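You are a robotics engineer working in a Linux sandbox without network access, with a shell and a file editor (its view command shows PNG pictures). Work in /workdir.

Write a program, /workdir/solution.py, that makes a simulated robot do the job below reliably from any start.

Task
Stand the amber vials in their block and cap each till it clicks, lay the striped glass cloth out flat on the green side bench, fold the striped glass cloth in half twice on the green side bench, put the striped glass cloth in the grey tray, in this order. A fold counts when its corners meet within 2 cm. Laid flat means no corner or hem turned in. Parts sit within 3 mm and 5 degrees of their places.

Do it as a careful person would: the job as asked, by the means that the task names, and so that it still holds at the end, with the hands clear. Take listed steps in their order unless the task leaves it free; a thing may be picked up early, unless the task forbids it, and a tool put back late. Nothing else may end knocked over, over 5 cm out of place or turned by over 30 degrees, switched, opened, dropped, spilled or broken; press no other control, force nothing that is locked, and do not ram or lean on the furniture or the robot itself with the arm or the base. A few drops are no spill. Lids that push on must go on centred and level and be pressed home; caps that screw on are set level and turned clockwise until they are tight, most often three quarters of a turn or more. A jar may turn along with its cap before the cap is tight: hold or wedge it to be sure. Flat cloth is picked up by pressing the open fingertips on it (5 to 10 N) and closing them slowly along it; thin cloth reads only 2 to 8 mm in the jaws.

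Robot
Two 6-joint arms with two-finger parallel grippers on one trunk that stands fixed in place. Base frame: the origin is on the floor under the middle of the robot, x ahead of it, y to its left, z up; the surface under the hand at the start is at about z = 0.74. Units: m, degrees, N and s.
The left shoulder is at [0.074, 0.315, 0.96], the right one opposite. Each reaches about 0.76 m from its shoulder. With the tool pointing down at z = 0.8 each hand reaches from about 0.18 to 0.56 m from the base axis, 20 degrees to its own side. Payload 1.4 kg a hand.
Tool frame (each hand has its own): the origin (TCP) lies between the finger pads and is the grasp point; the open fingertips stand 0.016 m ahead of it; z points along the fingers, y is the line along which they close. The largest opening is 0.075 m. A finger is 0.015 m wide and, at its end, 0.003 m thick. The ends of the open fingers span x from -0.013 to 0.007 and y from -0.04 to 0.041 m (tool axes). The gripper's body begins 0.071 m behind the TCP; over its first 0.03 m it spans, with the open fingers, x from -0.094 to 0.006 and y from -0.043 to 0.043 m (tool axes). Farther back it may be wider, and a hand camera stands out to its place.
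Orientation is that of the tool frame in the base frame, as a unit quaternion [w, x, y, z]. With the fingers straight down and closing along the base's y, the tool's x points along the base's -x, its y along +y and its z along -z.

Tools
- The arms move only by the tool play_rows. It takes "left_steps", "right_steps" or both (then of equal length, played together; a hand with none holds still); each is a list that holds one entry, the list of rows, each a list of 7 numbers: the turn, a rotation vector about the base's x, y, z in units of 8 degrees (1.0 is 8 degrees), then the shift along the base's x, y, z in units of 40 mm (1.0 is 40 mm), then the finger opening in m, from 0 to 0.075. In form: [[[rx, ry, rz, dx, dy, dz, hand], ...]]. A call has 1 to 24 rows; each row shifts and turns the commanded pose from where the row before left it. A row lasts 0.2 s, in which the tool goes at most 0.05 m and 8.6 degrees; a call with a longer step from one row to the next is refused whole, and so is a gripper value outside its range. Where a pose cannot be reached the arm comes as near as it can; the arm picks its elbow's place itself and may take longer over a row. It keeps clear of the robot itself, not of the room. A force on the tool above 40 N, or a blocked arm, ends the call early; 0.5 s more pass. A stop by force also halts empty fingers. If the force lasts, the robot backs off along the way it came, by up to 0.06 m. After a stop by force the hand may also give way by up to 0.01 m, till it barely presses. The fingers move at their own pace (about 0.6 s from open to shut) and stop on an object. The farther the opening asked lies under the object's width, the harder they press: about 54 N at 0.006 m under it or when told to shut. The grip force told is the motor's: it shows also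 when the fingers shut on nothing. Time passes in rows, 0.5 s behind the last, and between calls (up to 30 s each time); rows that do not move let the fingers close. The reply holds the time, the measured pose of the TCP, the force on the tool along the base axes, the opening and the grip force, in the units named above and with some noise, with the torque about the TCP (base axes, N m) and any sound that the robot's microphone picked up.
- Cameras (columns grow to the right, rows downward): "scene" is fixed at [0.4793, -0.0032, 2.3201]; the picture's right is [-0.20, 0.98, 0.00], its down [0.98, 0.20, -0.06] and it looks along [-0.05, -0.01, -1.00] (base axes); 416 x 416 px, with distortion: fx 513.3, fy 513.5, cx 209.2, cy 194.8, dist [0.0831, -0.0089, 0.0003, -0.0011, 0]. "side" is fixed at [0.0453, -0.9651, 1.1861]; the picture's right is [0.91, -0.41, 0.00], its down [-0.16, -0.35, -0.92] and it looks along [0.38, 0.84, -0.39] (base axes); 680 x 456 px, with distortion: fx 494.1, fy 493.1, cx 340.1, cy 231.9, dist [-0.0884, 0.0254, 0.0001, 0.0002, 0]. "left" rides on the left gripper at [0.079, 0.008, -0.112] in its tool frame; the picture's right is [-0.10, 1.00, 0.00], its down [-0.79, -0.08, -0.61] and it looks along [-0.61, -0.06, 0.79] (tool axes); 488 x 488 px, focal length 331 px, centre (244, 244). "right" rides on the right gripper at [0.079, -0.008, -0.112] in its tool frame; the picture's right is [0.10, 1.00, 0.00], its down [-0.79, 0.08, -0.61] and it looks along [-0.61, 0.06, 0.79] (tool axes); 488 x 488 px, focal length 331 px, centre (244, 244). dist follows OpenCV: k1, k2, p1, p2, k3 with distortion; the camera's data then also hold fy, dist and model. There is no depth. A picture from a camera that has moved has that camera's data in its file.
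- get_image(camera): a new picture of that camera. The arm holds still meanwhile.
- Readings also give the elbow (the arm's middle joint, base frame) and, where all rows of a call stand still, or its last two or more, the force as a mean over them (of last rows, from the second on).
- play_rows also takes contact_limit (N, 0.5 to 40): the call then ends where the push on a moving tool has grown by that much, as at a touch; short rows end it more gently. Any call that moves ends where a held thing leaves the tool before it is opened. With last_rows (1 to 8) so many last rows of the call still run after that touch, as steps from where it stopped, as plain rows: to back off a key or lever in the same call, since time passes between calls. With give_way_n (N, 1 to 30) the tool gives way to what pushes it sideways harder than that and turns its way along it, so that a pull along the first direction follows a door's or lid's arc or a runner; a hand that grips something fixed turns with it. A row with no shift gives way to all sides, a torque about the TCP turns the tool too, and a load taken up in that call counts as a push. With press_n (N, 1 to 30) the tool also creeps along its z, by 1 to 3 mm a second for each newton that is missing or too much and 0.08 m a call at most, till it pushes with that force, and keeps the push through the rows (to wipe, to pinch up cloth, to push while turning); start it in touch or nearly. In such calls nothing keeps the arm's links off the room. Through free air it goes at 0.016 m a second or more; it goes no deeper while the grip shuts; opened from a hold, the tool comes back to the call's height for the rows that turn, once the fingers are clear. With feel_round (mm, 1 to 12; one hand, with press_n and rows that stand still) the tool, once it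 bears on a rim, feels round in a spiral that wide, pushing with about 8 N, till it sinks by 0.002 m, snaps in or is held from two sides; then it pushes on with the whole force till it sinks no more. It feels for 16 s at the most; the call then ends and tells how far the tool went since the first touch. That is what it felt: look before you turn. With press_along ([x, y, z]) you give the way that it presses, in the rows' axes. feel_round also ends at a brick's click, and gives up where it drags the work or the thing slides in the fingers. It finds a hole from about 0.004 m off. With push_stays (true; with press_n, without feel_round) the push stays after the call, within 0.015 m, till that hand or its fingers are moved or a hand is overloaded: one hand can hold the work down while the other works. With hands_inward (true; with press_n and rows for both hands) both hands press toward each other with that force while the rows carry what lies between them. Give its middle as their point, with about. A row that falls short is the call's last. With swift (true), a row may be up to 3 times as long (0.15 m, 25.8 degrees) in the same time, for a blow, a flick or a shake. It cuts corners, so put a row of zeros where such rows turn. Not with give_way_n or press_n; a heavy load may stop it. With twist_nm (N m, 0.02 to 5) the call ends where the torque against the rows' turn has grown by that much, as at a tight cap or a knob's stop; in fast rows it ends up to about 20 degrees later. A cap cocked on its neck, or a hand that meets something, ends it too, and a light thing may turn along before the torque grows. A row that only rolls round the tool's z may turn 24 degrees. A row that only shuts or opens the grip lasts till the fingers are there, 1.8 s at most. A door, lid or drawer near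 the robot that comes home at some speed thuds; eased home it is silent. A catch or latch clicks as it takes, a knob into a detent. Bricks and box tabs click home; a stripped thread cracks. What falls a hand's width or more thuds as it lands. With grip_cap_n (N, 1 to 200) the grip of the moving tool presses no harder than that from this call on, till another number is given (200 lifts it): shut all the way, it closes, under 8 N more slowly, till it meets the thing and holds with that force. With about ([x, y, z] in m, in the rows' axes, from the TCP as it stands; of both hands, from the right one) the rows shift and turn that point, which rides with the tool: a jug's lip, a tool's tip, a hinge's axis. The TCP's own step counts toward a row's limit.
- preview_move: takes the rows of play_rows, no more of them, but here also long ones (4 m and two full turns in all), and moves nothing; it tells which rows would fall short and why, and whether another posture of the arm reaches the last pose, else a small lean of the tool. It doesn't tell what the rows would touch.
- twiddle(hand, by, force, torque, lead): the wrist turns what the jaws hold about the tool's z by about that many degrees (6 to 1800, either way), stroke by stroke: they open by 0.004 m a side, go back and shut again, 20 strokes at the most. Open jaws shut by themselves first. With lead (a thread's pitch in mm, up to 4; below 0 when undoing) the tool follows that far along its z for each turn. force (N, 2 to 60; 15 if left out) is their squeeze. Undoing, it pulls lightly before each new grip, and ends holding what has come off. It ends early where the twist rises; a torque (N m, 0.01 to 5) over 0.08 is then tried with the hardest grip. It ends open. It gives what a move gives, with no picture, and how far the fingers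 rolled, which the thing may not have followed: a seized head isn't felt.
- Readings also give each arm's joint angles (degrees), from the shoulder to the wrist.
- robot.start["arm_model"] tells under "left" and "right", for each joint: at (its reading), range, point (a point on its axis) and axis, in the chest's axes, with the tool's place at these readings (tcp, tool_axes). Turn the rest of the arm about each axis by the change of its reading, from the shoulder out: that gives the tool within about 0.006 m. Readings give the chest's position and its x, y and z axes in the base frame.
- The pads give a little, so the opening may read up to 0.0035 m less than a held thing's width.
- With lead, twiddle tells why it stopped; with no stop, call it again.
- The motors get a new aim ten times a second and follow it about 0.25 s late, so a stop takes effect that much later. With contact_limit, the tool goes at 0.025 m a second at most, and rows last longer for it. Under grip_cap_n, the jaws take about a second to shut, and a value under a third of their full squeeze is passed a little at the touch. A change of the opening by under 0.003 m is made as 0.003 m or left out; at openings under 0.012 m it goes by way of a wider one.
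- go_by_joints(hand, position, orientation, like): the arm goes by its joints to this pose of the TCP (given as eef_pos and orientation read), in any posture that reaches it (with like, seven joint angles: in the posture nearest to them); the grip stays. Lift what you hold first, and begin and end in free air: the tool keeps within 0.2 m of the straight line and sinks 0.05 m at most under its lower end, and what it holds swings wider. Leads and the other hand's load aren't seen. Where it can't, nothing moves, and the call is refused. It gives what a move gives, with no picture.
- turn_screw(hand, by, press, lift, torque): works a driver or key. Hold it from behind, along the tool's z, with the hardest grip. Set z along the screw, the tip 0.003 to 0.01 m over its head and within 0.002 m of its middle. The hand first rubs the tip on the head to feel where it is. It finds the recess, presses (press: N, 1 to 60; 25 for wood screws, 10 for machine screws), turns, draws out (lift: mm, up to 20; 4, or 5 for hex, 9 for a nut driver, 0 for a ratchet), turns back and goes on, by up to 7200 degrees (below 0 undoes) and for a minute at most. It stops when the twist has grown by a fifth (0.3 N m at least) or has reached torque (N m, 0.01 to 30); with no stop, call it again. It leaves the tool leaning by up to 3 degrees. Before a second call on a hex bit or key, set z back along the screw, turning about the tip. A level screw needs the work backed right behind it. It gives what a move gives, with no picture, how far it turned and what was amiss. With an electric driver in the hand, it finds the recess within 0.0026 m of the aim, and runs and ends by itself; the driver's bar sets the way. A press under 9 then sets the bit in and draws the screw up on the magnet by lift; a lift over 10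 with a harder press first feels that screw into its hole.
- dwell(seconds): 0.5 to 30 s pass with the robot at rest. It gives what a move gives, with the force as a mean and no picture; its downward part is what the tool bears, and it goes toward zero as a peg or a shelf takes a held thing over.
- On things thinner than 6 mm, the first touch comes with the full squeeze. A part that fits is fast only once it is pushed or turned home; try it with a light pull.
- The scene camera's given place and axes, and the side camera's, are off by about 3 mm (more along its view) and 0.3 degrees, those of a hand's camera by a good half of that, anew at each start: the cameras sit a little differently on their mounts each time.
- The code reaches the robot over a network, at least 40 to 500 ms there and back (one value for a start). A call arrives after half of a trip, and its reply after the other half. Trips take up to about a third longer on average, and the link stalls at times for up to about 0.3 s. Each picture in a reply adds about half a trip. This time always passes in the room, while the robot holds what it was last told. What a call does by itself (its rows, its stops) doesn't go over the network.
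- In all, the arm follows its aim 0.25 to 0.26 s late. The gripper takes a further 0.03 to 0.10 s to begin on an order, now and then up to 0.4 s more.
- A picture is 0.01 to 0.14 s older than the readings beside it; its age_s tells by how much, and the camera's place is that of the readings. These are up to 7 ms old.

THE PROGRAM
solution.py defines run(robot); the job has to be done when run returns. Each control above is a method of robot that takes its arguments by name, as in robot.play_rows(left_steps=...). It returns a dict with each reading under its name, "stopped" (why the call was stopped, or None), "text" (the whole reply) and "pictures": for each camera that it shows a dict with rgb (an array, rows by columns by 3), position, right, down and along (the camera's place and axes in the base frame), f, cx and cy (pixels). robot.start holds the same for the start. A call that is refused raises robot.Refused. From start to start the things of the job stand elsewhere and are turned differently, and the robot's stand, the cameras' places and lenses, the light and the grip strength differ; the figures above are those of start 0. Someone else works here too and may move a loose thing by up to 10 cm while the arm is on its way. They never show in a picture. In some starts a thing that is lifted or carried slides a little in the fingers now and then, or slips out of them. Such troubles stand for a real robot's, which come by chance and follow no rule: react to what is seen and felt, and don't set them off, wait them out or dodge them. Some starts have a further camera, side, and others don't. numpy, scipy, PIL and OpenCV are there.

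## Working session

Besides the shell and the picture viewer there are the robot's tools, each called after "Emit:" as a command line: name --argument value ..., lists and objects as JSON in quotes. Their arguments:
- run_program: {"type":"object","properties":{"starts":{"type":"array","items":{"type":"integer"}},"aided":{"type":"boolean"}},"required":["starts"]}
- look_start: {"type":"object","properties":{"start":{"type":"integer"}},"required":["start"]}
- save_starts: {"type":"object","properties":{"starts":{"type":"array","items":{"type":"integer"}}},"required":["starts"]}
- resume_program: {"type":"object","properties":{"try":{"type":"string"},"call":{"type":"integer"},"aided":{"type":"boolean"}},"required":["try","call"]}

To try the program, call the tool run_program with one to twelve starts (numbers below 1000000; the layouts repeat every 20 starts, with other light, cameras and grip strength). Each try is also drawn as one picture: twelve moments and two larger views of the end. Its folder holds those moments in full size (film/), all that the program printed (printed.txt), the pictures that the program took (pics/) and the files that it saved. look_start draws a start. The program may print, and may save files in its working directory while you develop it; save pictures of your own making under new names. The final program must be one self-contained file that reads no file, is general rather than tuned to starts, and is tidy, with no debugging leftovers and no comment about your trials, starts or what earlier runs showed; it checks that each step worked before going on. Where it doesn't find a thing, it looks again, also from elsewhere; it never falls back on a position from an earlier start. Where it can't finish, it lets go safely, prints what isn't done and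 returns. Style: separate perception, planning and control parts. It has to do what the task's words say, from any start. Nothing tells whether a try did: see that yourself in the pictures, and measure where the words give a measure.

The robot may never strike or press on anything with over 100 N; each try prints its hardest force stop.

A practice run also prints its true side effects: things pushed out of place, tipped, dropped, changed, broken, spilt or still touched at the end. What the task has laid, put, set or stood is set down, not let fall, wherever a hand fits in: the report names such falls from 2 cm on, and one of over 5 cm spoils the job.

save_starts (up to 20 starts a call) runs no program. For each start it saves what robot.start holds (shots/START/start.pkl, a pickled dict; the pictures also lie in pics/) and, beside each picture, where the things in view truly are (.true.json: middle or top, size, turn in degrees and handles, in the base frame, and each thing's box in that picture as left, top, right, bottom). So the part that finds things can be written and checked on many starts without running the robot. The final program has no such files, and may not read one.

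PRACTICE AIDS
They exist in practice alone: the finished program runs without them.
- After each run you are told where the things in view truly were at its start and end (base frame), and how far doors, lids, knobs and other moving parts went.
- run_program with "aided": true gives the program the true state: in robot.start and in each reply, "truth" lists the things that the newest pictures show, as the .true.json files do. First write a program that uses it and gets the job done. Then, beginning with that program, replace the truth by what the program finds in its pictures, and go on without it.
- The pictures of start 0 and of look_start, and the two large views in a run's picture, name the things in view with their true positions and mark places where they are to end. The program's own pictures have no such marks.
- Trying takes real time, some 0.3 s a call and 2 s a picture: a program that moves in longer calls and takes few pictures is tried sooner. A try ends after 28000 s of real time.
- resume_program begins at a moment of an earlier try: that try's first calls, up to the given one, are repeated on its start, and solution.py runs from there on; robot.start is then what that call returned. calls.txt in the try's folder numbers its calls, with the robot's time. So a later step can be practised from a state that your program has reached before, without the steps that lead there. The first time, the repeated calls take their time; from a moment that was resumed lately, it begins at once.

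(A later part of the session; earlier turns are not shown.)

```bash
cd /workdir; for s in 568 576 578 590 598 608 610 616 618; do echo == $s; grep -E "^(T (F2|F3|G0|G1|G2|G3)|STOW|TROUBLE|  lifted|  dz|  under)" runs/039_start$s/note.txt | cut -c1-190 | head -34; done
```

```text
== 568
  lifted ('l', 0.0017)
  lifted ('r', 0.0021)
  lifted ('r', 0.0025)
  lifted ('l', 0.0023) ('r', 0.0023)
  lifted ('l', 0.004)
T F2 # 165 t None [[450,340,741],[456,343,741],[460,342,745],[454,339,747]] 0.26 top 0.77 d01,32,03,12,02,13 6 7 7 5 10 7
T F3 # 186 t 293.9 [[455,386,741],[461,389,741],[464,387,746],[459,386,748]] 0.26 top 0.769 d01,32,03,12,02,13 6 5 8 6 10 7
T G3 # 190 t 299.8 [[455,386,741],[461,389,741],[464,387,746],[459,386,748]] 0.26 top 0.769 d01,32,03,12,02,13 6 5 8 6 10 7
STOW nip27
T G0 nip27 # 190 t 299.8 [[455,386,741],[461,389,741],[464,387,746],[459,386,748]] 0.26 top 0.769 d01,32,03,12,02,13 6 5 8 6 10 7
TROUBLE the hands were stopped: stopped in row 4 (right hand): the held thing left the tool; the commanded pose is now the measured one
T G3 # 204 t 324.5 [[453,379,741],[460,381,741],[463,380,746],[458,377,748]] 0.26 top 0.769 d01,32,03,12,02,13 7 6 8 5 11 8
STOW nip38
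T G0 nip38 # 204 t 324.5 [[453,379,741],[460,381,741],[463,380,746],[458,377,748]] 0.26 top 0.769 d01,32,03,12,02,13 7 6 8 5 11 8
  lifted ('r', 0.0027)
T G1 nip38 # 211 t 339.1 [[449,370,741],[455,373,741],[457,372,749],[452,366,749]] 0.22 top 0.776 d01,32,03,12,02,13 6 7 9 8 11 11
T G2 nip38 # 212 t 342.1 [[420,335,741],[426,338,741],[421,335,751],[421,306,748]] 0.24 top 0.776 d01,32,03,12,02,13 6 29 29 11 10 33
T G3 # 219 t 353.6 [[420,335,741],[426,338,741],[421,335,749],[421,306,747]] 0.25 top 0.771 d01,32,03,12,02,13 6 29 29 9 8 32
STOW scoop
T G0 scoop # 219 t 353.6 [[420,335,741],[426,338,741],[421,335,749],[421,306,747]] 0.25 top 0.771 d01,32,03,12,02,13 6 29 29 9 8 32
  dz 3.7
  under [-0. -1.  5.]
  lifted 0.003
T G1 scoop # 227 t 366.9 [[421,333,741],[427,336,741],[422,333,751],[421,304,748]] 0.25 top 0.771 d01,32,03,12,02,13 6 29 29 11 10 33
T G2 scoop # 228 t 369.2 [[420,264,741],[426,268,741],[421,264,750],[421,235,748]] 0.25 top 0.77 d01,32,03,12,02,13 7 29 29 11 9 34
T G3 # 235 t 386.0 [[420,264,741],[426,268,741],[421,265,749],[421,236,748]] 0.25 top 0.77 d01,32,03,12,02,13 7 29 28 9 8 33
STOW nip27
T G0 nip27 # 235 t 386.0 [[420,264,741],[426,268,741],[421,265,749],[421,236,748]] 0.25 top 0.77 d01,32,03,12,02,13 7 29 28 9 8 33
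  lifted ('r', 0.0017)
T G1 nip27 # 242 t 398.4 [[418,259,741],[424,262,742],[419,259,749],[421,232,748]] 0.24 top 0.771 d01,32,03,12,02,13 6 27 28 9 8 30
T G2 nip27 # 243 t 401.5 [[398,215,741],[403,218,742],[398,214,750],[403,187,748]] 0.26 top 0.775 d01,32,03,12,02,13 5 27 29 10 9 31
T G3 # 248 t None [[398,215,741],[403,218,742],[398,215,750],[403,188,748]] 0.26 top 0.77 d01,32,03,12,02,13 5 27 28 9 9 30
STOW nip38
T G0 nip38 # 248 t None [[398,215,741],[403,218,742],[398,215,750],[403,188,748]] 0.26 top 0.77 d01,32,03,12,02,13 5 27 28 9 9 30
== 576
  lifted ('r', 0.002)
  lifted ('l', 0.002)
  lifted ('r', 0.0025)
  lifted ('l', 0.0028) ('r', 0.0019)
  lifted ('l', 0.0022) ('r', 0.0022)
  lifted ('l', 0.0052)
T F2 # 184 t None [[456,333,755],[450,328,755],[457,329,741],[461,331,745]] 0.25 top 0.777 d01,32,03,12,02,13 7 6 11 15 14 15
T F3 # 211 t 342.8 [[468,391,756],[466,389,757],[468,388,742],[472,390,746]] 0.25 top 0.77 d01,32,03,12,02,13 3 5 10 15 14 12
T G3 # 215 t 348.7 [[468,391,756],[466,389,757],[468,388,742],[472,390,746]] 0.25 top 0.77 d01,32,03,12,02,13 3 5 10 15 14 12
STOW nip38
T G0 nip38 # 215 t 348.7 [[468,391,756],[466,389,757],[468,388,742],[472,390,746]] 0.25 top 0.77 d01,32,03,12,02,13 3 5 10 15 14 12
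TROUBLE the cloth is out of reach
T G3 # 220 t 355.4 [[468,391,756],[466,389,757],[468,388,742],[472,390,746]] 0.25 top 0.77 d01,32,03,12,02,13 3 5 10 15 14 12
STOW scoop
T G0 scoop # 220 t 355.4 [[468,391,756],[466,389,757],[468,388,742],[472,390,746]] 0.25 top 0.77 d01,32,03,12,02,13 3 5 10 15 14 12
  dz 1.3
  under [ 1. -1.  4.]
  lifted 0.0038
T G1 scoop # 229 t 369.8 [[468,386,753],[467,381,752],[469,384,741],[473,384,745]] 0.24 top 0.77 d01,32,03,12,02,13 5 5 9 11 12 9
T G2 scoop # 230 t 372.3 [[465,308,754],[464,303,752],[466,306,741],[470,306,745]] 0.24 top 0.774 d01,32,03,12,02,13 5 5 10 11 13 9
T G3 # 237 t 384.4 [[465,308,754],[464,303,752],[466,306,741],[471,306,745]] 0.25 top 0.773 d01,32,03,12,02,13 5 6 10 11 13 10
STOW nip27
T G0 nip27 # 237 t 384.4 [[465,308,754],[464,303,752],[466,306,741],[471,306,745]] 0.25 top 0.773 d01,32,03,12,02,13 5 6 10 11 13 10
  lifted ('r', 0.002)
T G1 nip27 # 243 t 396.2 [[467,304,753],[466,299,751],[467,305,742],[472,303,745]] 0.23 top 0.774 d01,32,03,12,02,13 5 6 9 10 11 9
T G2 nip27 # 244 t 399.4 [[446,265,758],[444,248,749],[449,268,744],[454,266,746]] 0.25 top 0.791 d01,32,03,12,02,13 19 5 14 21 14 20
T G3 # 251 t 411.4 [[446,265,757],[444,248,749],[449,268,744],[454,266,746]] 0.25 top 0.79 d01,32,03,12,02,13 18 5 13 21 13 20
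STOW nip38
T G0 nip38 # 251 t 411.4 [[446,265,757],[444,248,749],[449,268,744],[454,266,746]] 0.25 top 0.79 d01,32,03,12,02,13 18 5 13 21 13 20
  lifted ('r', 0.0038)
T G1 nip38 # 259 t 424.7 [[444,253,756],[442,237,748],[447,257,744],[451,254,746]] 0.22 top 0.794 d01,32,03,12,02,13 18 5 12 21 13 19
T G2 nip38 # 260 t 427.8 [[398,208,757],[402,188,748],[412,225,744],[417,221,746]] 0.25 top 0.78 d01,32,03,12,02,13 22 6 25 38 25 36
T G3 # 267 t 442.5 [[398,209,755],[402,189,747],[412,225,744],[417,221,746]] 0.26 top 0.771 d01,32,03,12,02,13 21 6 24 37 23 35
STOW scoop
== 578
  lifted ('l', 0.002)
  lifted ('r', 0.002)
  lifted ('l', 0.002)
  lifted ('l', 0.0025)
  lifted ('l', 0.0022) ('r', 0.0022)
  lifted ('l', 0.003)
  lifted ('l', 0.0035)
T F2 # 220 t None [[438,272,760],[448,278,780],[464,322,776],[462,323,767]] 0.24 top 0.78 d01,32,03,12,02,13 23 9 56 46 58 48
T F3 # 235 t 408.6 [[459,394,762],[479,395,768],[473,390,762],[474,388,755]] 0.25 top 0.769 d01,32,03,12,02,13 20 7 17 9 14 15
T G3 # 239 t 416.5 [[459,394,762],[479,395,768],[473,390,762],[474,388,755]] 0.25 top 0.769 d01,32,03,12,02,13 20 7 17 9 14 15
STOW scoop
T G0 scoop # 239 t 416.5 [[459,394,762],[479,395,768],[473,390,762],[474,388,755]] 0.25 top 0.769 d01,32,03,12,02,13 20 7 17 9 14 15
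  dz 5.5
  under [-1. -1.  8.]
  lifted 0.004
T G1 scoop # 247 t 430.9 [[458,390,763],[478,394,766],[473,390,761],[474,388,754]] 0.25 top 0.768 d01,32,03,12,02,13 20 7 18 8 15 14
T G2 scoop # 248 t 433.4 [[459,320,760],[477,329,747],[474,324,747],[473,322,741]] 0.26 top 0.773 d01,32,03,12,02,13 23 6 23 5 20 10
T G3 # 255 t 446.4 [[459,320,760],[477,329,747],[474,324,747],[473,322,741]] 0.26 top 0.763 d01,32,03,12,02,13 23 6 23 5 20 10
STOW nip27
T G0 nip27 # 255 t 446.4 [[459,320,760],[477,329,747],[474,324,747],[473,322,741]] 0.26 top 0.763 d01,32,03,12,02,13 23 6 23 5 20 10
  lifted ('r', 0.002)
T G1 nip27 # 263 t 460.5 [[475,302,756],[476,320,747],[476,316,746],[474,314,741]] 0.24 top 0.805 d01,32,03,12,02,13 20 5 19 4 17 8
T G2 nip27 # 264 t 463.8 [[468,247,756],[467,265,747],[468,261,746],[466,259,741]] 0.25 top 0.799 d01,32,03,12,02,13 20 5 19 4 17 8
T G3 # 271 t 477.3 [[470,247,755],[467,265,747],[468,261,746],[466,259,741]] 0.26 top 0.762 d01,32,03,12,02,13 19 5 18 4 16 8
STOW nip38
T G0 nip38 # 271 t 477.3 [[470,247,755],[467,265,747],[468,261,746],[466,259,741]] 0.26 top 0.762 d01,32,03,12,02,13 19 5 18 4 16 8
  lifted ('r', 0.003)
T G1 nip38 # 278 t 490.8 [[473,243,754],[467,263,748],[467,259,747],[466,257,741]] 0.24 top 0.784 d01,32,03,12,02,13 21 6 20 4 18 9
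T G2 nip38 # 279 t 493.9 [[475,187,755],[463,210,748],[464,208,747],[463,206,741]] 0.26 top 0.773 d01,32,03,12,02,13 26 6 26 2 25 8
T G3 # 284 t None [[474,187,755],[463,211,748],[464,208,747],[463,206,741]] 0.27 top 0.763 d01,32,03,12,02,13 27 6 26 3 24 8
== 590
  lifted ('l', 0.0017)
  lifted ('r', 0.002)
  lifted ('r', 0.0023)
  lifted ('l', 0.0023) ('r', 0.002)
  lifted ('l', 0.002) ('r', 0.0023)
  lifted ('l', 0.0058)
T F2 # 185 t None [[463,335,750],[459,326,750],[458,330,741],[459,325,746]] 0.26 top 0.757 d01,32,03,12,02,13 9 7 11 9 11 4
T F3 # 203 t 350.1 [[463,335,747],[459,326,748],[458,330,741],[459,326,744]] 0.26 top 0.756 d01,32,03,12,02,13 9 5 10 8 9 4
T G3 # 207 t 356.6 [[463,335,747],[459,326,748],[458,330,741],[459,326,744]] 0.26 top 0.756 d01,32,03,12,02,13 9 5 10 8 9 4
STOW scoop
T G0 scoop # 207 t 356.6 [[463,335,747],[459,326,748],[458,330,741],[459,326,744]] 0.26 top 0.756 d01,32,03,12,02,13 9 5 10 8 9 4
  dz 3.9
  under [ 1. -0.  5.]
  lifted 0.0038
T G1 scoop # 216 t 371.7 [[464,326,747],[459,317,748],[458,322,741],[459,318,745]] 0.26 top 0.767 d01,32,03,12,02,13 10 5 9 8 9 3
T G2 scoop # 217 t 374.2 [[461,255,747],[457,246,748],[455,251,741],[456,247,744]] 0.25 top 0.772 d01,32,03,12,02,13 9 5 9 8 9 4
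T G3 # 224 t 386.9 [[461,255,747],[457,246,748],[455,251,741],[456,247,744]] 0.26 top 0.756 d01,32,03,12,02,13 9 5 9 8 9 4
STOW nip27
T G0 nip27 # 224 t 386.9 [[461,255,747],[457,246,748],[455,251,741],[456,247,744]] 0.26 top 0.756 d01,32,03,12,02,13 9 5 9 8 9 4
  lifted ('r', 0.0032)
T G1 nip27 # 230 t 399.1 [[459,246,748],[455,238,748],[454,242,741],[455,238,744]] 0.24 top 0.774 d01,32,03,12,02,13 8 5 9 8 9 4
T G2 nip27 # 231 t 402.2 [[435,197,747],[432,188,748],[430,193,741],[431,189,744]] 0.26 top 0.767 d01,32,03,12,02,13 9 5 9 8 8 4
T G3 # 236 t None [[435,197,747],[432,189,748],[430,193,741],[432,189,744]] 0.26 top 0.756 d01,32,03,12,02,13 8 5 9 8 8 4
STOW nip38
T G0 nip38 # 236 t None [[435,197,747],[432,189,748],[430,193,741],[432,189,744]] 0.26 top 0.756 d01,32,03,12,02,13 8 5 9 8 8 4
  lifted ('r', 0.0084)
T G1 nip38 # 242 t 420.6 [[435,187,748],[433,176,748],[430,183,741],[432,179,745]] 0.24 top 0.777 d01,32,03,12,02,13 11 6 9 10 9 4
T G2 nip38 # 243 t 423.7 [[422,149,748],[424,128,747],[419,145,741],[421,141,745]] 0.26 top 0.775 d01,32,03,12,02,13 21 6 8 18 8 13
T G3 # 248 t None [[422,148,748],[424,128,747],[419,145,741],[421,141,745]] 0.26 top 0.763 d01,32,03,12,02,13 20 6 7 18 8 13
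STOW scoop
T G0 scoop # 248 t None [[422,148,748],[424,128,747],[419,145,741],[421,141,745]] 0.26 top 0.763 d01,32,03,12,02,13 20 6 7 18 8 13
  dz 2.0
  under [-0. -1.  3.]
  lifted 0.007
== 598
  lifted ('l', 0.002)
  lifted ('r', 0.002)
  lifted ('l', 0.0016)
  lifted ('r', 0.0023)
  lifted ('l', 0.0023) ('r', 0.0022)
  lifted ('l', 0.0061)
T F2 # 186 t None [[463,322,786],[463,318,786],[465,324,764],[464,327,766]] 0.26 top 0.786 d01,32,03,12,02,13 4 3 20 22 22 21
T F3 # 202 t 338.4 [[472,429,768],[473,430,771],[472,420,754],[472,425,758]] 0.24 top 0.775 d01,32,03,12,02,13 3 6 10 19 16 13
T G3 # 206 t 346.2 [[472,429,768],[473,430,771],[472,420,754],[472,425,758]] 0.24 top 0.775 d01,32,03,12,02,13 3 6 10 19 16 13
STOW nip27
T G0 nip27 # 206 t 346.2 [[472,429,768],[473,430,771],[472,420,754],[472,425,758]] 0.24 top 0.775 d01,32,03,12,02,13 3 6 10 19 16 13
  lifted ('r', 0.0025)
T G1 nip27 # 214 t 359.4 [[470,422,765],[471,422,767],[472,413,752],[472,418,754]] 0.23 top 0.774 d01,32,03,12,02,13 2 5 11 17 15 13
T G2 nip27 # 215 t 362.9 [[439,369,760],[441,366,760],[441,362,741],[440,365,750]] 0.25 top 0.764 d01,32,03,12,02,13 3 9 10 19 20 10
T G3 # 222 t 375.7 [[439,370,759],[441,367,759],[441,362,741],[440,366,749]] 0.26 top 0.759 d01,32,03,12,02,13 3 9 10 18 19 10
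STOW nip38
T G0 nip38 # 222 t 375.7 [[439,370,759],[441,367,759],[441,362,741],[440,366,749]] 0.26 top 0.759 d01,32,03,12,02,13 3 9 10 18 19 10
  lifted ('r', 0.0077)
T G1 nip38 # 230 t 389.7 [[438,361,757],[442,354,756],[441,356,741],[440,359,750]] 0.23 top 0.774 d01,32,03,12,02,13 8 9 7 15 17 8
T G2 nip38 # 231 t 393.0 [[431,320,759],[440,308,754],[435,317,742],[433,320,751]] 0.26 top 0.768 d01,32,03,12,02,13 15 9 8 15 17 14
T G3 # 238 t 406.0 [[431,319,759],[440,306,754],[435,317,742],[433,319,751]] 0.26 top 0.761 d01,32,03,12,02,13 16 9 8 17 17 15
STOW scoop
T G0 scoop # 238 t 406.0 [[431,319,759],[440,306,754],[435,317,742],[433,319,751]] 0.26 top 0.761 d01,32,03,12,02,13 16 9 8 17 17 15
  dz 4.1
  under [-2. -1.  5.]
  lifted 0.0029
T G1 scoop # 248 t 421.1 [[431,318,759],[441,305,754],[436,315,742],[434,318,751]] 0.25 top 0.778 d01,32,03,12,02,13 17 9 8 16 17 15
T G2 scoop # 249 t 423.6 [[445,246,759],[456,234,754],[450,244,742],[448,246,751]] 0.25 top 0.781 d01,32,03,12,02,13 17 9 8 16 17 14
T G3 # 256 t 437.7 [[445,246,759],[456,234,754],[450,243,742],[447,246,751]] 0.26 top 0.764 d01,32,03,12,02,13 17 9 8 16 17 15
STOW nip27
T G0 nip27 # 256 t 437.7 [[445,246,759],[456,234,754],[450,243,742],[447,246,751]] 0.26 top 0.764 d01,32,03,12,02,13 17 9 8 16 17 15
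  lifted ('r', 0.0013)
T G1 nip27 # 263 t 450.2 [[447,246,758],[458,234,754],[452,243,742],[450,246,750]] 0.25 top 0.769 d01,32,03,12,02,13 16 8 8 16 17 14
T G2 nip27 # 264 t 453.2 [[453,197,756],[474,178,752],[462,200,742],[459,202,752]] 0.26 top 0.766 d01,32,03,12,02,13 28 10 8 26 16 28
== 608
  lifted ('l', 0.0024)
  lifted ('r', 0.0019)
  lifted ('r', 0.0024)
  lifted ('l', 0.002) ('r', 0.0022)
  lifted ('l', 0.0061)
T F2 # 162 t None [[449,361,741],[453,360,742],[456,358,755],[453,353,760]] 0.25 top 0.769 d01,32,03,12,02,13 4 7 21 13 15 19
T F3 # 185 t 293.0 [[453,396,741],[457,395,742],[460,393,752],[457,388,758]] 0.26 top 0.767 d01,32,03,12,02,13 4 8 19 10 13 17
T G3 # 189 t 299.0 [[453,396,741],[457,395,742],[460,393,752],[457,388,758]] 0.26 top 0.767 d01,32,03,12,02,13 4 8 19 10 13 17
STOW scoop
T G0 scoop # 189 t 299.0 [[453,396,741],[457,395,742],[460,393,752],[457,388,758]] 0.26 top 0.767 d01,32,03,12,02,13 4 8 19 10 13 17
  dz 5.2
  under [2. 2. 9.]
  lifted 0.0
TROUBLE miss
T G3 # 205 t 325.6 [[454,403,741],[458,401,742],[461,399,752],[458,395,758]] 0.26 top 0.767 d01,32,03,12,02,13 4 7 19 10 13 17
STOW nip27
T G0 nip27 # 205 t 325.6 [[454,403,741],[458,401,742],[461,399,752],[458,395,758]] 0.26 top 0.767 d01,32,03,12,02,13 4 7 19 10 13 17
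  lifted ('r', 0.0022)
T G1 nip27 # 212 t 340.3 [[451,404,741],[454,403,742],[457,401,753],[457,390,755]] 0.24 top 0.78 d01,32,03,12,02,13 3 11 20 11 13 18
T G2 nip27 # 213 t 343.5 [[429,358,741],[432,356,742],[432,355,757],[434,337,754]] 0.25 top 0.767 d01,32,03,12,02,13 3 18 25 15 16 22
T G3 # 220 t 355.5 [[429,358,741],[432,357,742],[432,355,757],[434,338,754]] 0.25 top 0.764 d01,32,03,12,02,13 3 17 24 15 16 22
STOW nip38
T G0 nip38 # 220 t 355.5 [[429,358,741],[432,357,742],[432,355,757],[434,338,754]] 0.25 top 0.764 d01,32,03,12,02,13 3 17 24 15 16 22
  lifted ('r', 0.0027)
T G1 nip38 # 226 t 368.1 [[432,356,741],[435,355,742],[434,353,757],[438,335,753]] 0.24 top 0.785 d01,32,03,12,02,13 3 18 24 15 16 23
T G2 nip38 # 227 t 371.1 [[423,300,741],[426,299,742],[425,297,757],[431,274,751]] 0.24 top 0.779 d01,32,03,12,02,13 3 24 28 15 16 27
T G3 # 234 t 383.4 [[423,300,741],[426,299,742],[425,297,757],[431,275,751]] 0.25 top 0.772 d01,32,03,12,02,13 3 23 28 15 16 26
STOW scoop
T G0 scoop # 234 t 383.4 [[423,300,741],[426,299,742],[425,297,757],[431,275,751]] 0.25 top 0.772 d01,32,03,12,02,13 3 23 28 15 16 26
  dz 2.9
  under [2. 1. 5.]
  lifted 0.0037
T G1 scoop # 244 t 398.1 [[424,296,741],[428,294,742],[427,292,757],[433,270,751]] 0.25 top 0.771 d01,32,03,12,02,13 4 23 29 15 16 26
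T G2 scoop # 245 t 400.5 [[425,220,741],[429,219,742],[428,217,756],[434,194,751]] 0.25 top 0.773 d01,32,03,12,02,13 4 24 29 14 15 27
== 610
  lifted ('l', 0.0023)
  lifted ('r', 0.002)
  lifted ('r', 0.0026)
  lifted ('l', 0.002) ('r', 0.0023)
  lifted ('l', 0.0038)
T F2 # 160 t None [[457,340,752],[451,332,763],[455,333,742],[461,336,744]] 0.26 top 0.763 d01,32,03,12,02,13 14 7 9 21 12 21
T F3 # 180 t 343.6 [[457,341,748],[449,336,763],[455,333,741],[461,337,743]] 0.26 top 0.763 d01,32,03,12,02,13 17 7 7 23 10 23
T G3 # 184 t 350.9 [[457,341,747],[453,337,749],[455,333,741],[461,336,743]] 0.26 top 0.757 d01,32,03,12,02,13 6 7 7 9 10 10
STOW nip27
T G0 nip27 # 184 t 350.9 [[457,341,747],[453,337,749],[455,333,741],[461,336,743]] 0.26 top 0.757 d01,32,03,12,02,13 6 7 7 9 10 10
  lifted ('r', 0.0032)
T G1 nip27 # 190 t 364.2 [[456,333,747],[451,329,749],[454,326,741],[460,330,743]] 0.23 top 0.782 d01,32,03,12,02,13 6 7 6 9 9 10
T G2 nip27 # 191 t 367.5 [[429,279,747],[425,274,749],[428,271,741],[433,276,743]] 0.25 top 0.774 d01,32,03,12,02,13 6 7 6 9 10 10
T G3 # 198 t 382.2 [[429,279,747],[425,274,749],[428,271,741],[433,276,743]] 0.26 top 0.757 d01,32,03,12,02,13 6 7 6 9 10 10
STOW nip38
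T G0 nip38 # 198 t 382.2 [[429,279,747],[425,274,749],[428,271,741],[433,276,743]] 0.26 top 0.757 d01,32,03,12,02,13 6 7 6 9 10 10
  lifted ('r', 0.0032)
T G1 nip38 # 204 t 396.0 [[426,274,748],[423,267,749],[425,266,741],[431,271,743]] 0.23 top 0.788 d01,32,03,12,02,13 7 8 7 8 10 10
T G2 nip38 # 205 t 399.4 [[402,225,750],[400,212,749],[403,219,742],[408,224,745]] 0.25 top 0.776 d01,32,03,12,02,13 13 7 7 10 10 14
T G3 # 212 t 414.6 [[401,226,750],[400,212,749],[403,219,742],[408,224,745]] 0.26 top 0.761 d01,32,03,12,02,13 14 7 8 10 10 14
STOW scoop
T G0 scoop # 212 t 414.6 [[401,226,750],[400,212,749],[403,219,742],[408,224,745]] 0.26 top 0.761 d01,32,03,12,02,13 14 7 8 10 10 14
  dz 2.1
  under [ 1. -1.  2.]
  lifted 0.0075
T G1 scoop # 221 t 431.3 [[402,225,751],[400,212,749],[403,218,742],[408,223,745]] 0.26 top 0.774 d01,32,03,12,02,13 13 7 8 9 11 14
T G2 scoop # 222 t 434.1 [[421,154,751],[420,140,749],[422,147,742],[427,152,745]] 0.26 top 0.777 d01,32,03,12,02,13 14 7 8 10 11 14
T G3 # 227 t None [[421,154,751],[420,140,749],[422,147,742],[427,152,745]] 0.26 top 0.76 d01,32,03,12,02,13 14 7 8 10 11 14
STOW nip27
T G0 nip27 # 227 t None [[421,154,751],[420,140,749],[422,147,742],[427,152,745]] 0.26 top 0.76 d01,32,03,12,02,13 14 7 8 10 11 14
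  lifted ('r', 0.0029)
T G1 nip27 # 233 t 454.5 [[420,143,751],[420,129,749],[422,138,742],[427,143,745]] 0.24 top 0.777 d01,32,03,12,02,13 14 7 9 11 10 16
T G2 nip27 # 234 t 457.9 [[406,93,752],[410,76,748],[410,90,742],[414,95,745]] 0.26 top 0.772 d01,32,03,12,02,13 17 7 10 15 11 19
T G3 # 239 t None [[406,93,752],[410,76,748],[410,90,742],[414,95,745]] 0.26 top 0.764 d01,32,03,12,02,13 17 7 10 15 11 19
== 616
  lifted ('r', 0.002)
  lifted ('l', 0.0022)
  lifted ('r', 0.0025)
  lifted ('l', 0.0022) ('r', 0.0028)
  lifted ('l', 0.0036)
T F2 # 157 t None [[453,337,752],[442,307,776],[454,333,743],[460,337,744]] 0.25 top 0.778 d01,32,03,12,02,13 39 7 10 43 9 47
T F3 # 182 t 290.8 [[461,392,756],[458,384,766],[461,389,742],[466,393,743]] 0.25 top 0.766 d01,32,03,12,02,13 13 6 13 24 14 25
T G3 # 186 t 296.7 [[461,392,756],[458,384,766],[461,389,742],[466,393,743]] 0.25 top 0.766 d01,32,03,12,02,13 13 6 13 24 14 25
STOW nip27
T G0 nip27 # 186 t 296.7 [[461,392,756],[458,384,766],[461,389,742],[466,393,743]] 0.25 top 0.766 d01,32,03,12,02,13 13 6 13 24 14 25
TROUBLE the cloth is out of reach
T G3 # 191 t 303.1 [[461,392,756],[458,384,766],[461,389,742],[466,393,743]] 0.25 top 0.766 d01,32,03,12,02,13 13 6 13 24 14 25
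STOW nip38
T G0 nip38 # 191 t 303.1 [[461,392,756],[458,384,766],[461,389,742],[466,393,743]] 0.25 top 0.766 d01,32,03,12,02,13 13 6 13 24 14 25
TROUBLE the cloth is out of reach
T G3 # 196 t 309.6 [[461,392,756],[458,384,766],[461,389,742],[466,393,743]] 0.25 top 0.766 d01,32,03,12,02,13 13 6 13 24 14 25
STOW scoop
T G0 scoop # 196 t 309.6 [[461,392,756],[458,384,766],[461,389,742],[466,393,743]] 0.25 top 0.766 d01,32,03,12,02,13 13 6 13 24 14 25
  dz 2.1
  under [3. 1. 4.]
  lifted 0.0039
T G1 scoop # 204 t 323.1 [[461,392,755],[458,383,765],[461,389,742],[466,393,743]] 0.24 top 0.767 d01,32,03,12,02,13 13 6 13 23 13 25
T G2 scoop # 205 t 325.6 [[468,316,748],[460,303,767],[466,316,742],[473,318,743]] 0.25 top 0.767 d01,32,03,12,02,13 24 7 7 28 6 31
T G3 # 212 t 337.5 [[468,316,748],[461,303,767],[466,316,742],[473,318,743]] 0.25 top 0.767 d01,32,03,12,02,13 24 7 7 28 6 30
STOW nip27
T G0 nip27 # 212 t 337.5 [[468,316,748],[461,303,767],[466,316,742],[473,318,743]] 0.25 top 0.767 d01,32,03,12,02,13 24 7 7 28 6 30
  lifted ('r', 0.0025)
T G1 nip27 # 220 t 351.1 [[471,312,748],[463,299,768],[469,314,742],[476,314,743]] 0.23 top 0.789 d01,32,03,12,02,13 25 7 7 30 6 31
T G2 nip27 # 221 t 354.2 [[452,257,748],[442,238,767],[452,261,742],[458,261,744]] 0.24 top 0.783 d01,32,03,12,02,13 28 6 8 35 7 36
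T G3 # 228 t 366.3 [[452,257,748],[443,239,767],[452,261,742],[458,261,744]] 0.25 top 0.781 d01,32,03,12,02,13 27 6 8 34 7 35
STOW nip38
T G0 nip38 # 228 t 366.3 [[452,257,748],[443,239,767],[452,261,742],[458,261,744]] 0.25 top 0.781 d01,32,03,12,02,13 27 6 8 34 7 35
  lifted ('r', 0.0028)
T G1 nip38 # 234 t 378.3 [[451,249,748],[442,231,767],[451,256,742],[457,254,743]] 0.22 top 0.791 d01,32,03,12,02,13 27 6 9 36 9 36
== 618
  lifted ('l', 0.0019)
  lifted ('r', 0.0022)
  lifted ('l', 0.0022)
  lifted ('r', 0.0027)
  lifted ('l', 0.0024) ('r', 0.0022)
  lifted ('l', 0.0022) ('r', 0.0019)
  lifted ('l', 0.0038)
T F2 # 220 t None [[460,313,777],[432,287,800],[469,321,769],[462,296,767]] 0.25 top 0.8 d01,32,03,12,02,13 44 26 19 59 14 45
T F3 # 234 t 433.8 [[445,431,774],[443,435,776],[461,429,747],[457,408,756]] 0.23 top 0.783 d01,32,03,12,02,13 4 23 31 34 31 36
T G3 # 238 t 441.6 [[445,431,774],[443,435,776],[461,429,747],[457,408,756]] 0.23 top 0.783 d01,32,03,12,02,13 4 23 31 34 31 36
STOW nip38
T G0 nip38 # 238 t 441.6 [[445,431,774],[443,435,776],[461,429,747],[457,408,756]] 0.23 top 0.783 d01,32,03,12,02,13 4 23 31 34 31 36
  lifted ('r', 0.003)
T G1 nip38 # 245 t 455.1 [[446,432,771],[444,436,773],[460,430,743],[457,409,753]] 0.22 top 0.779 d01,32,03,12,02,13 4 23 31 34 31 36
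T G2 nip38 # 246 t 458.9 [[409,381,771],[409,377,769],[419,383,741],[424,361,749]] 0.24 top 0.774 d01,32,03,12,02,13 4 23 33 30 31 29
T G3 # 253 t 472.5 [[409,380,771],[409,377,770],[419,383,741],[424,361,749]] 0.25 top 0.771 d01,32,03,12,02,13 3 23 32 31 31 30
STOW scoop
T G0 scoop # 253 t 472.5 [[409,380,771],[409,377,770],[419,383,741],[424,361,749]] 0.25 top 0.771 d01,32,03,12,02,13 3 23 32 31 31 30
  dz 6.3
  under [ 0. -3.  7.]
  lifted 0.0038
T G1 scoop # 263 t 488.9 [[410,377,771],[410,373,770],[420,381,741],[425,359,748]] 0.25 top 0.771 d01,32,03,12,02,13 4 23 32 31 31 30
T G2 scoop # 264 t 491.6 [[428,307,771],[429,303,770],[436,313,741],[445,291,747]] 0.25 top 0.783 d01,32,03,12,02,13 4 24 33 31 31 30
T G3 # 271 t 505.2 [[428,307,771],[429,303,770],[436,313,741],[444,291,747]] 0.26 top 0.771 d01,32,03,12,02,13 4 24 32 31 31 29
STOW nip27
T G0 nip27 # 271 t 505.2 [[428,307,771],[429,303,770],[436,313,741],[444,291,747]] 0.26 top 0.771 d01,32,03,12,02,13 4 24 32 31 31 29
  lifted ('r', 0.0032)
T G1 nip27 # 278 t 518.7 [[430,302,770],[432,297,767],[438,308,741],[446,287,747]] 0.24 top 0.771 d01,32,03,12,02,13 6 23 31 28 30 26
T G2 nip27 # 279 t 522.0 [[443,246,769],[450,238,763],[450,253,741],[461,232,747]] 0.24 top 0.779 d01,32,03,12,02,13 12 24 31 26 29 20
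T G3 # 286 t 541.2 [[442,246,769],[449,238,763],[450,253,741],[461,232,747]] 0.26 top 0.769 d01,32,03,12,02,13 12 24 32 26 29 20
```

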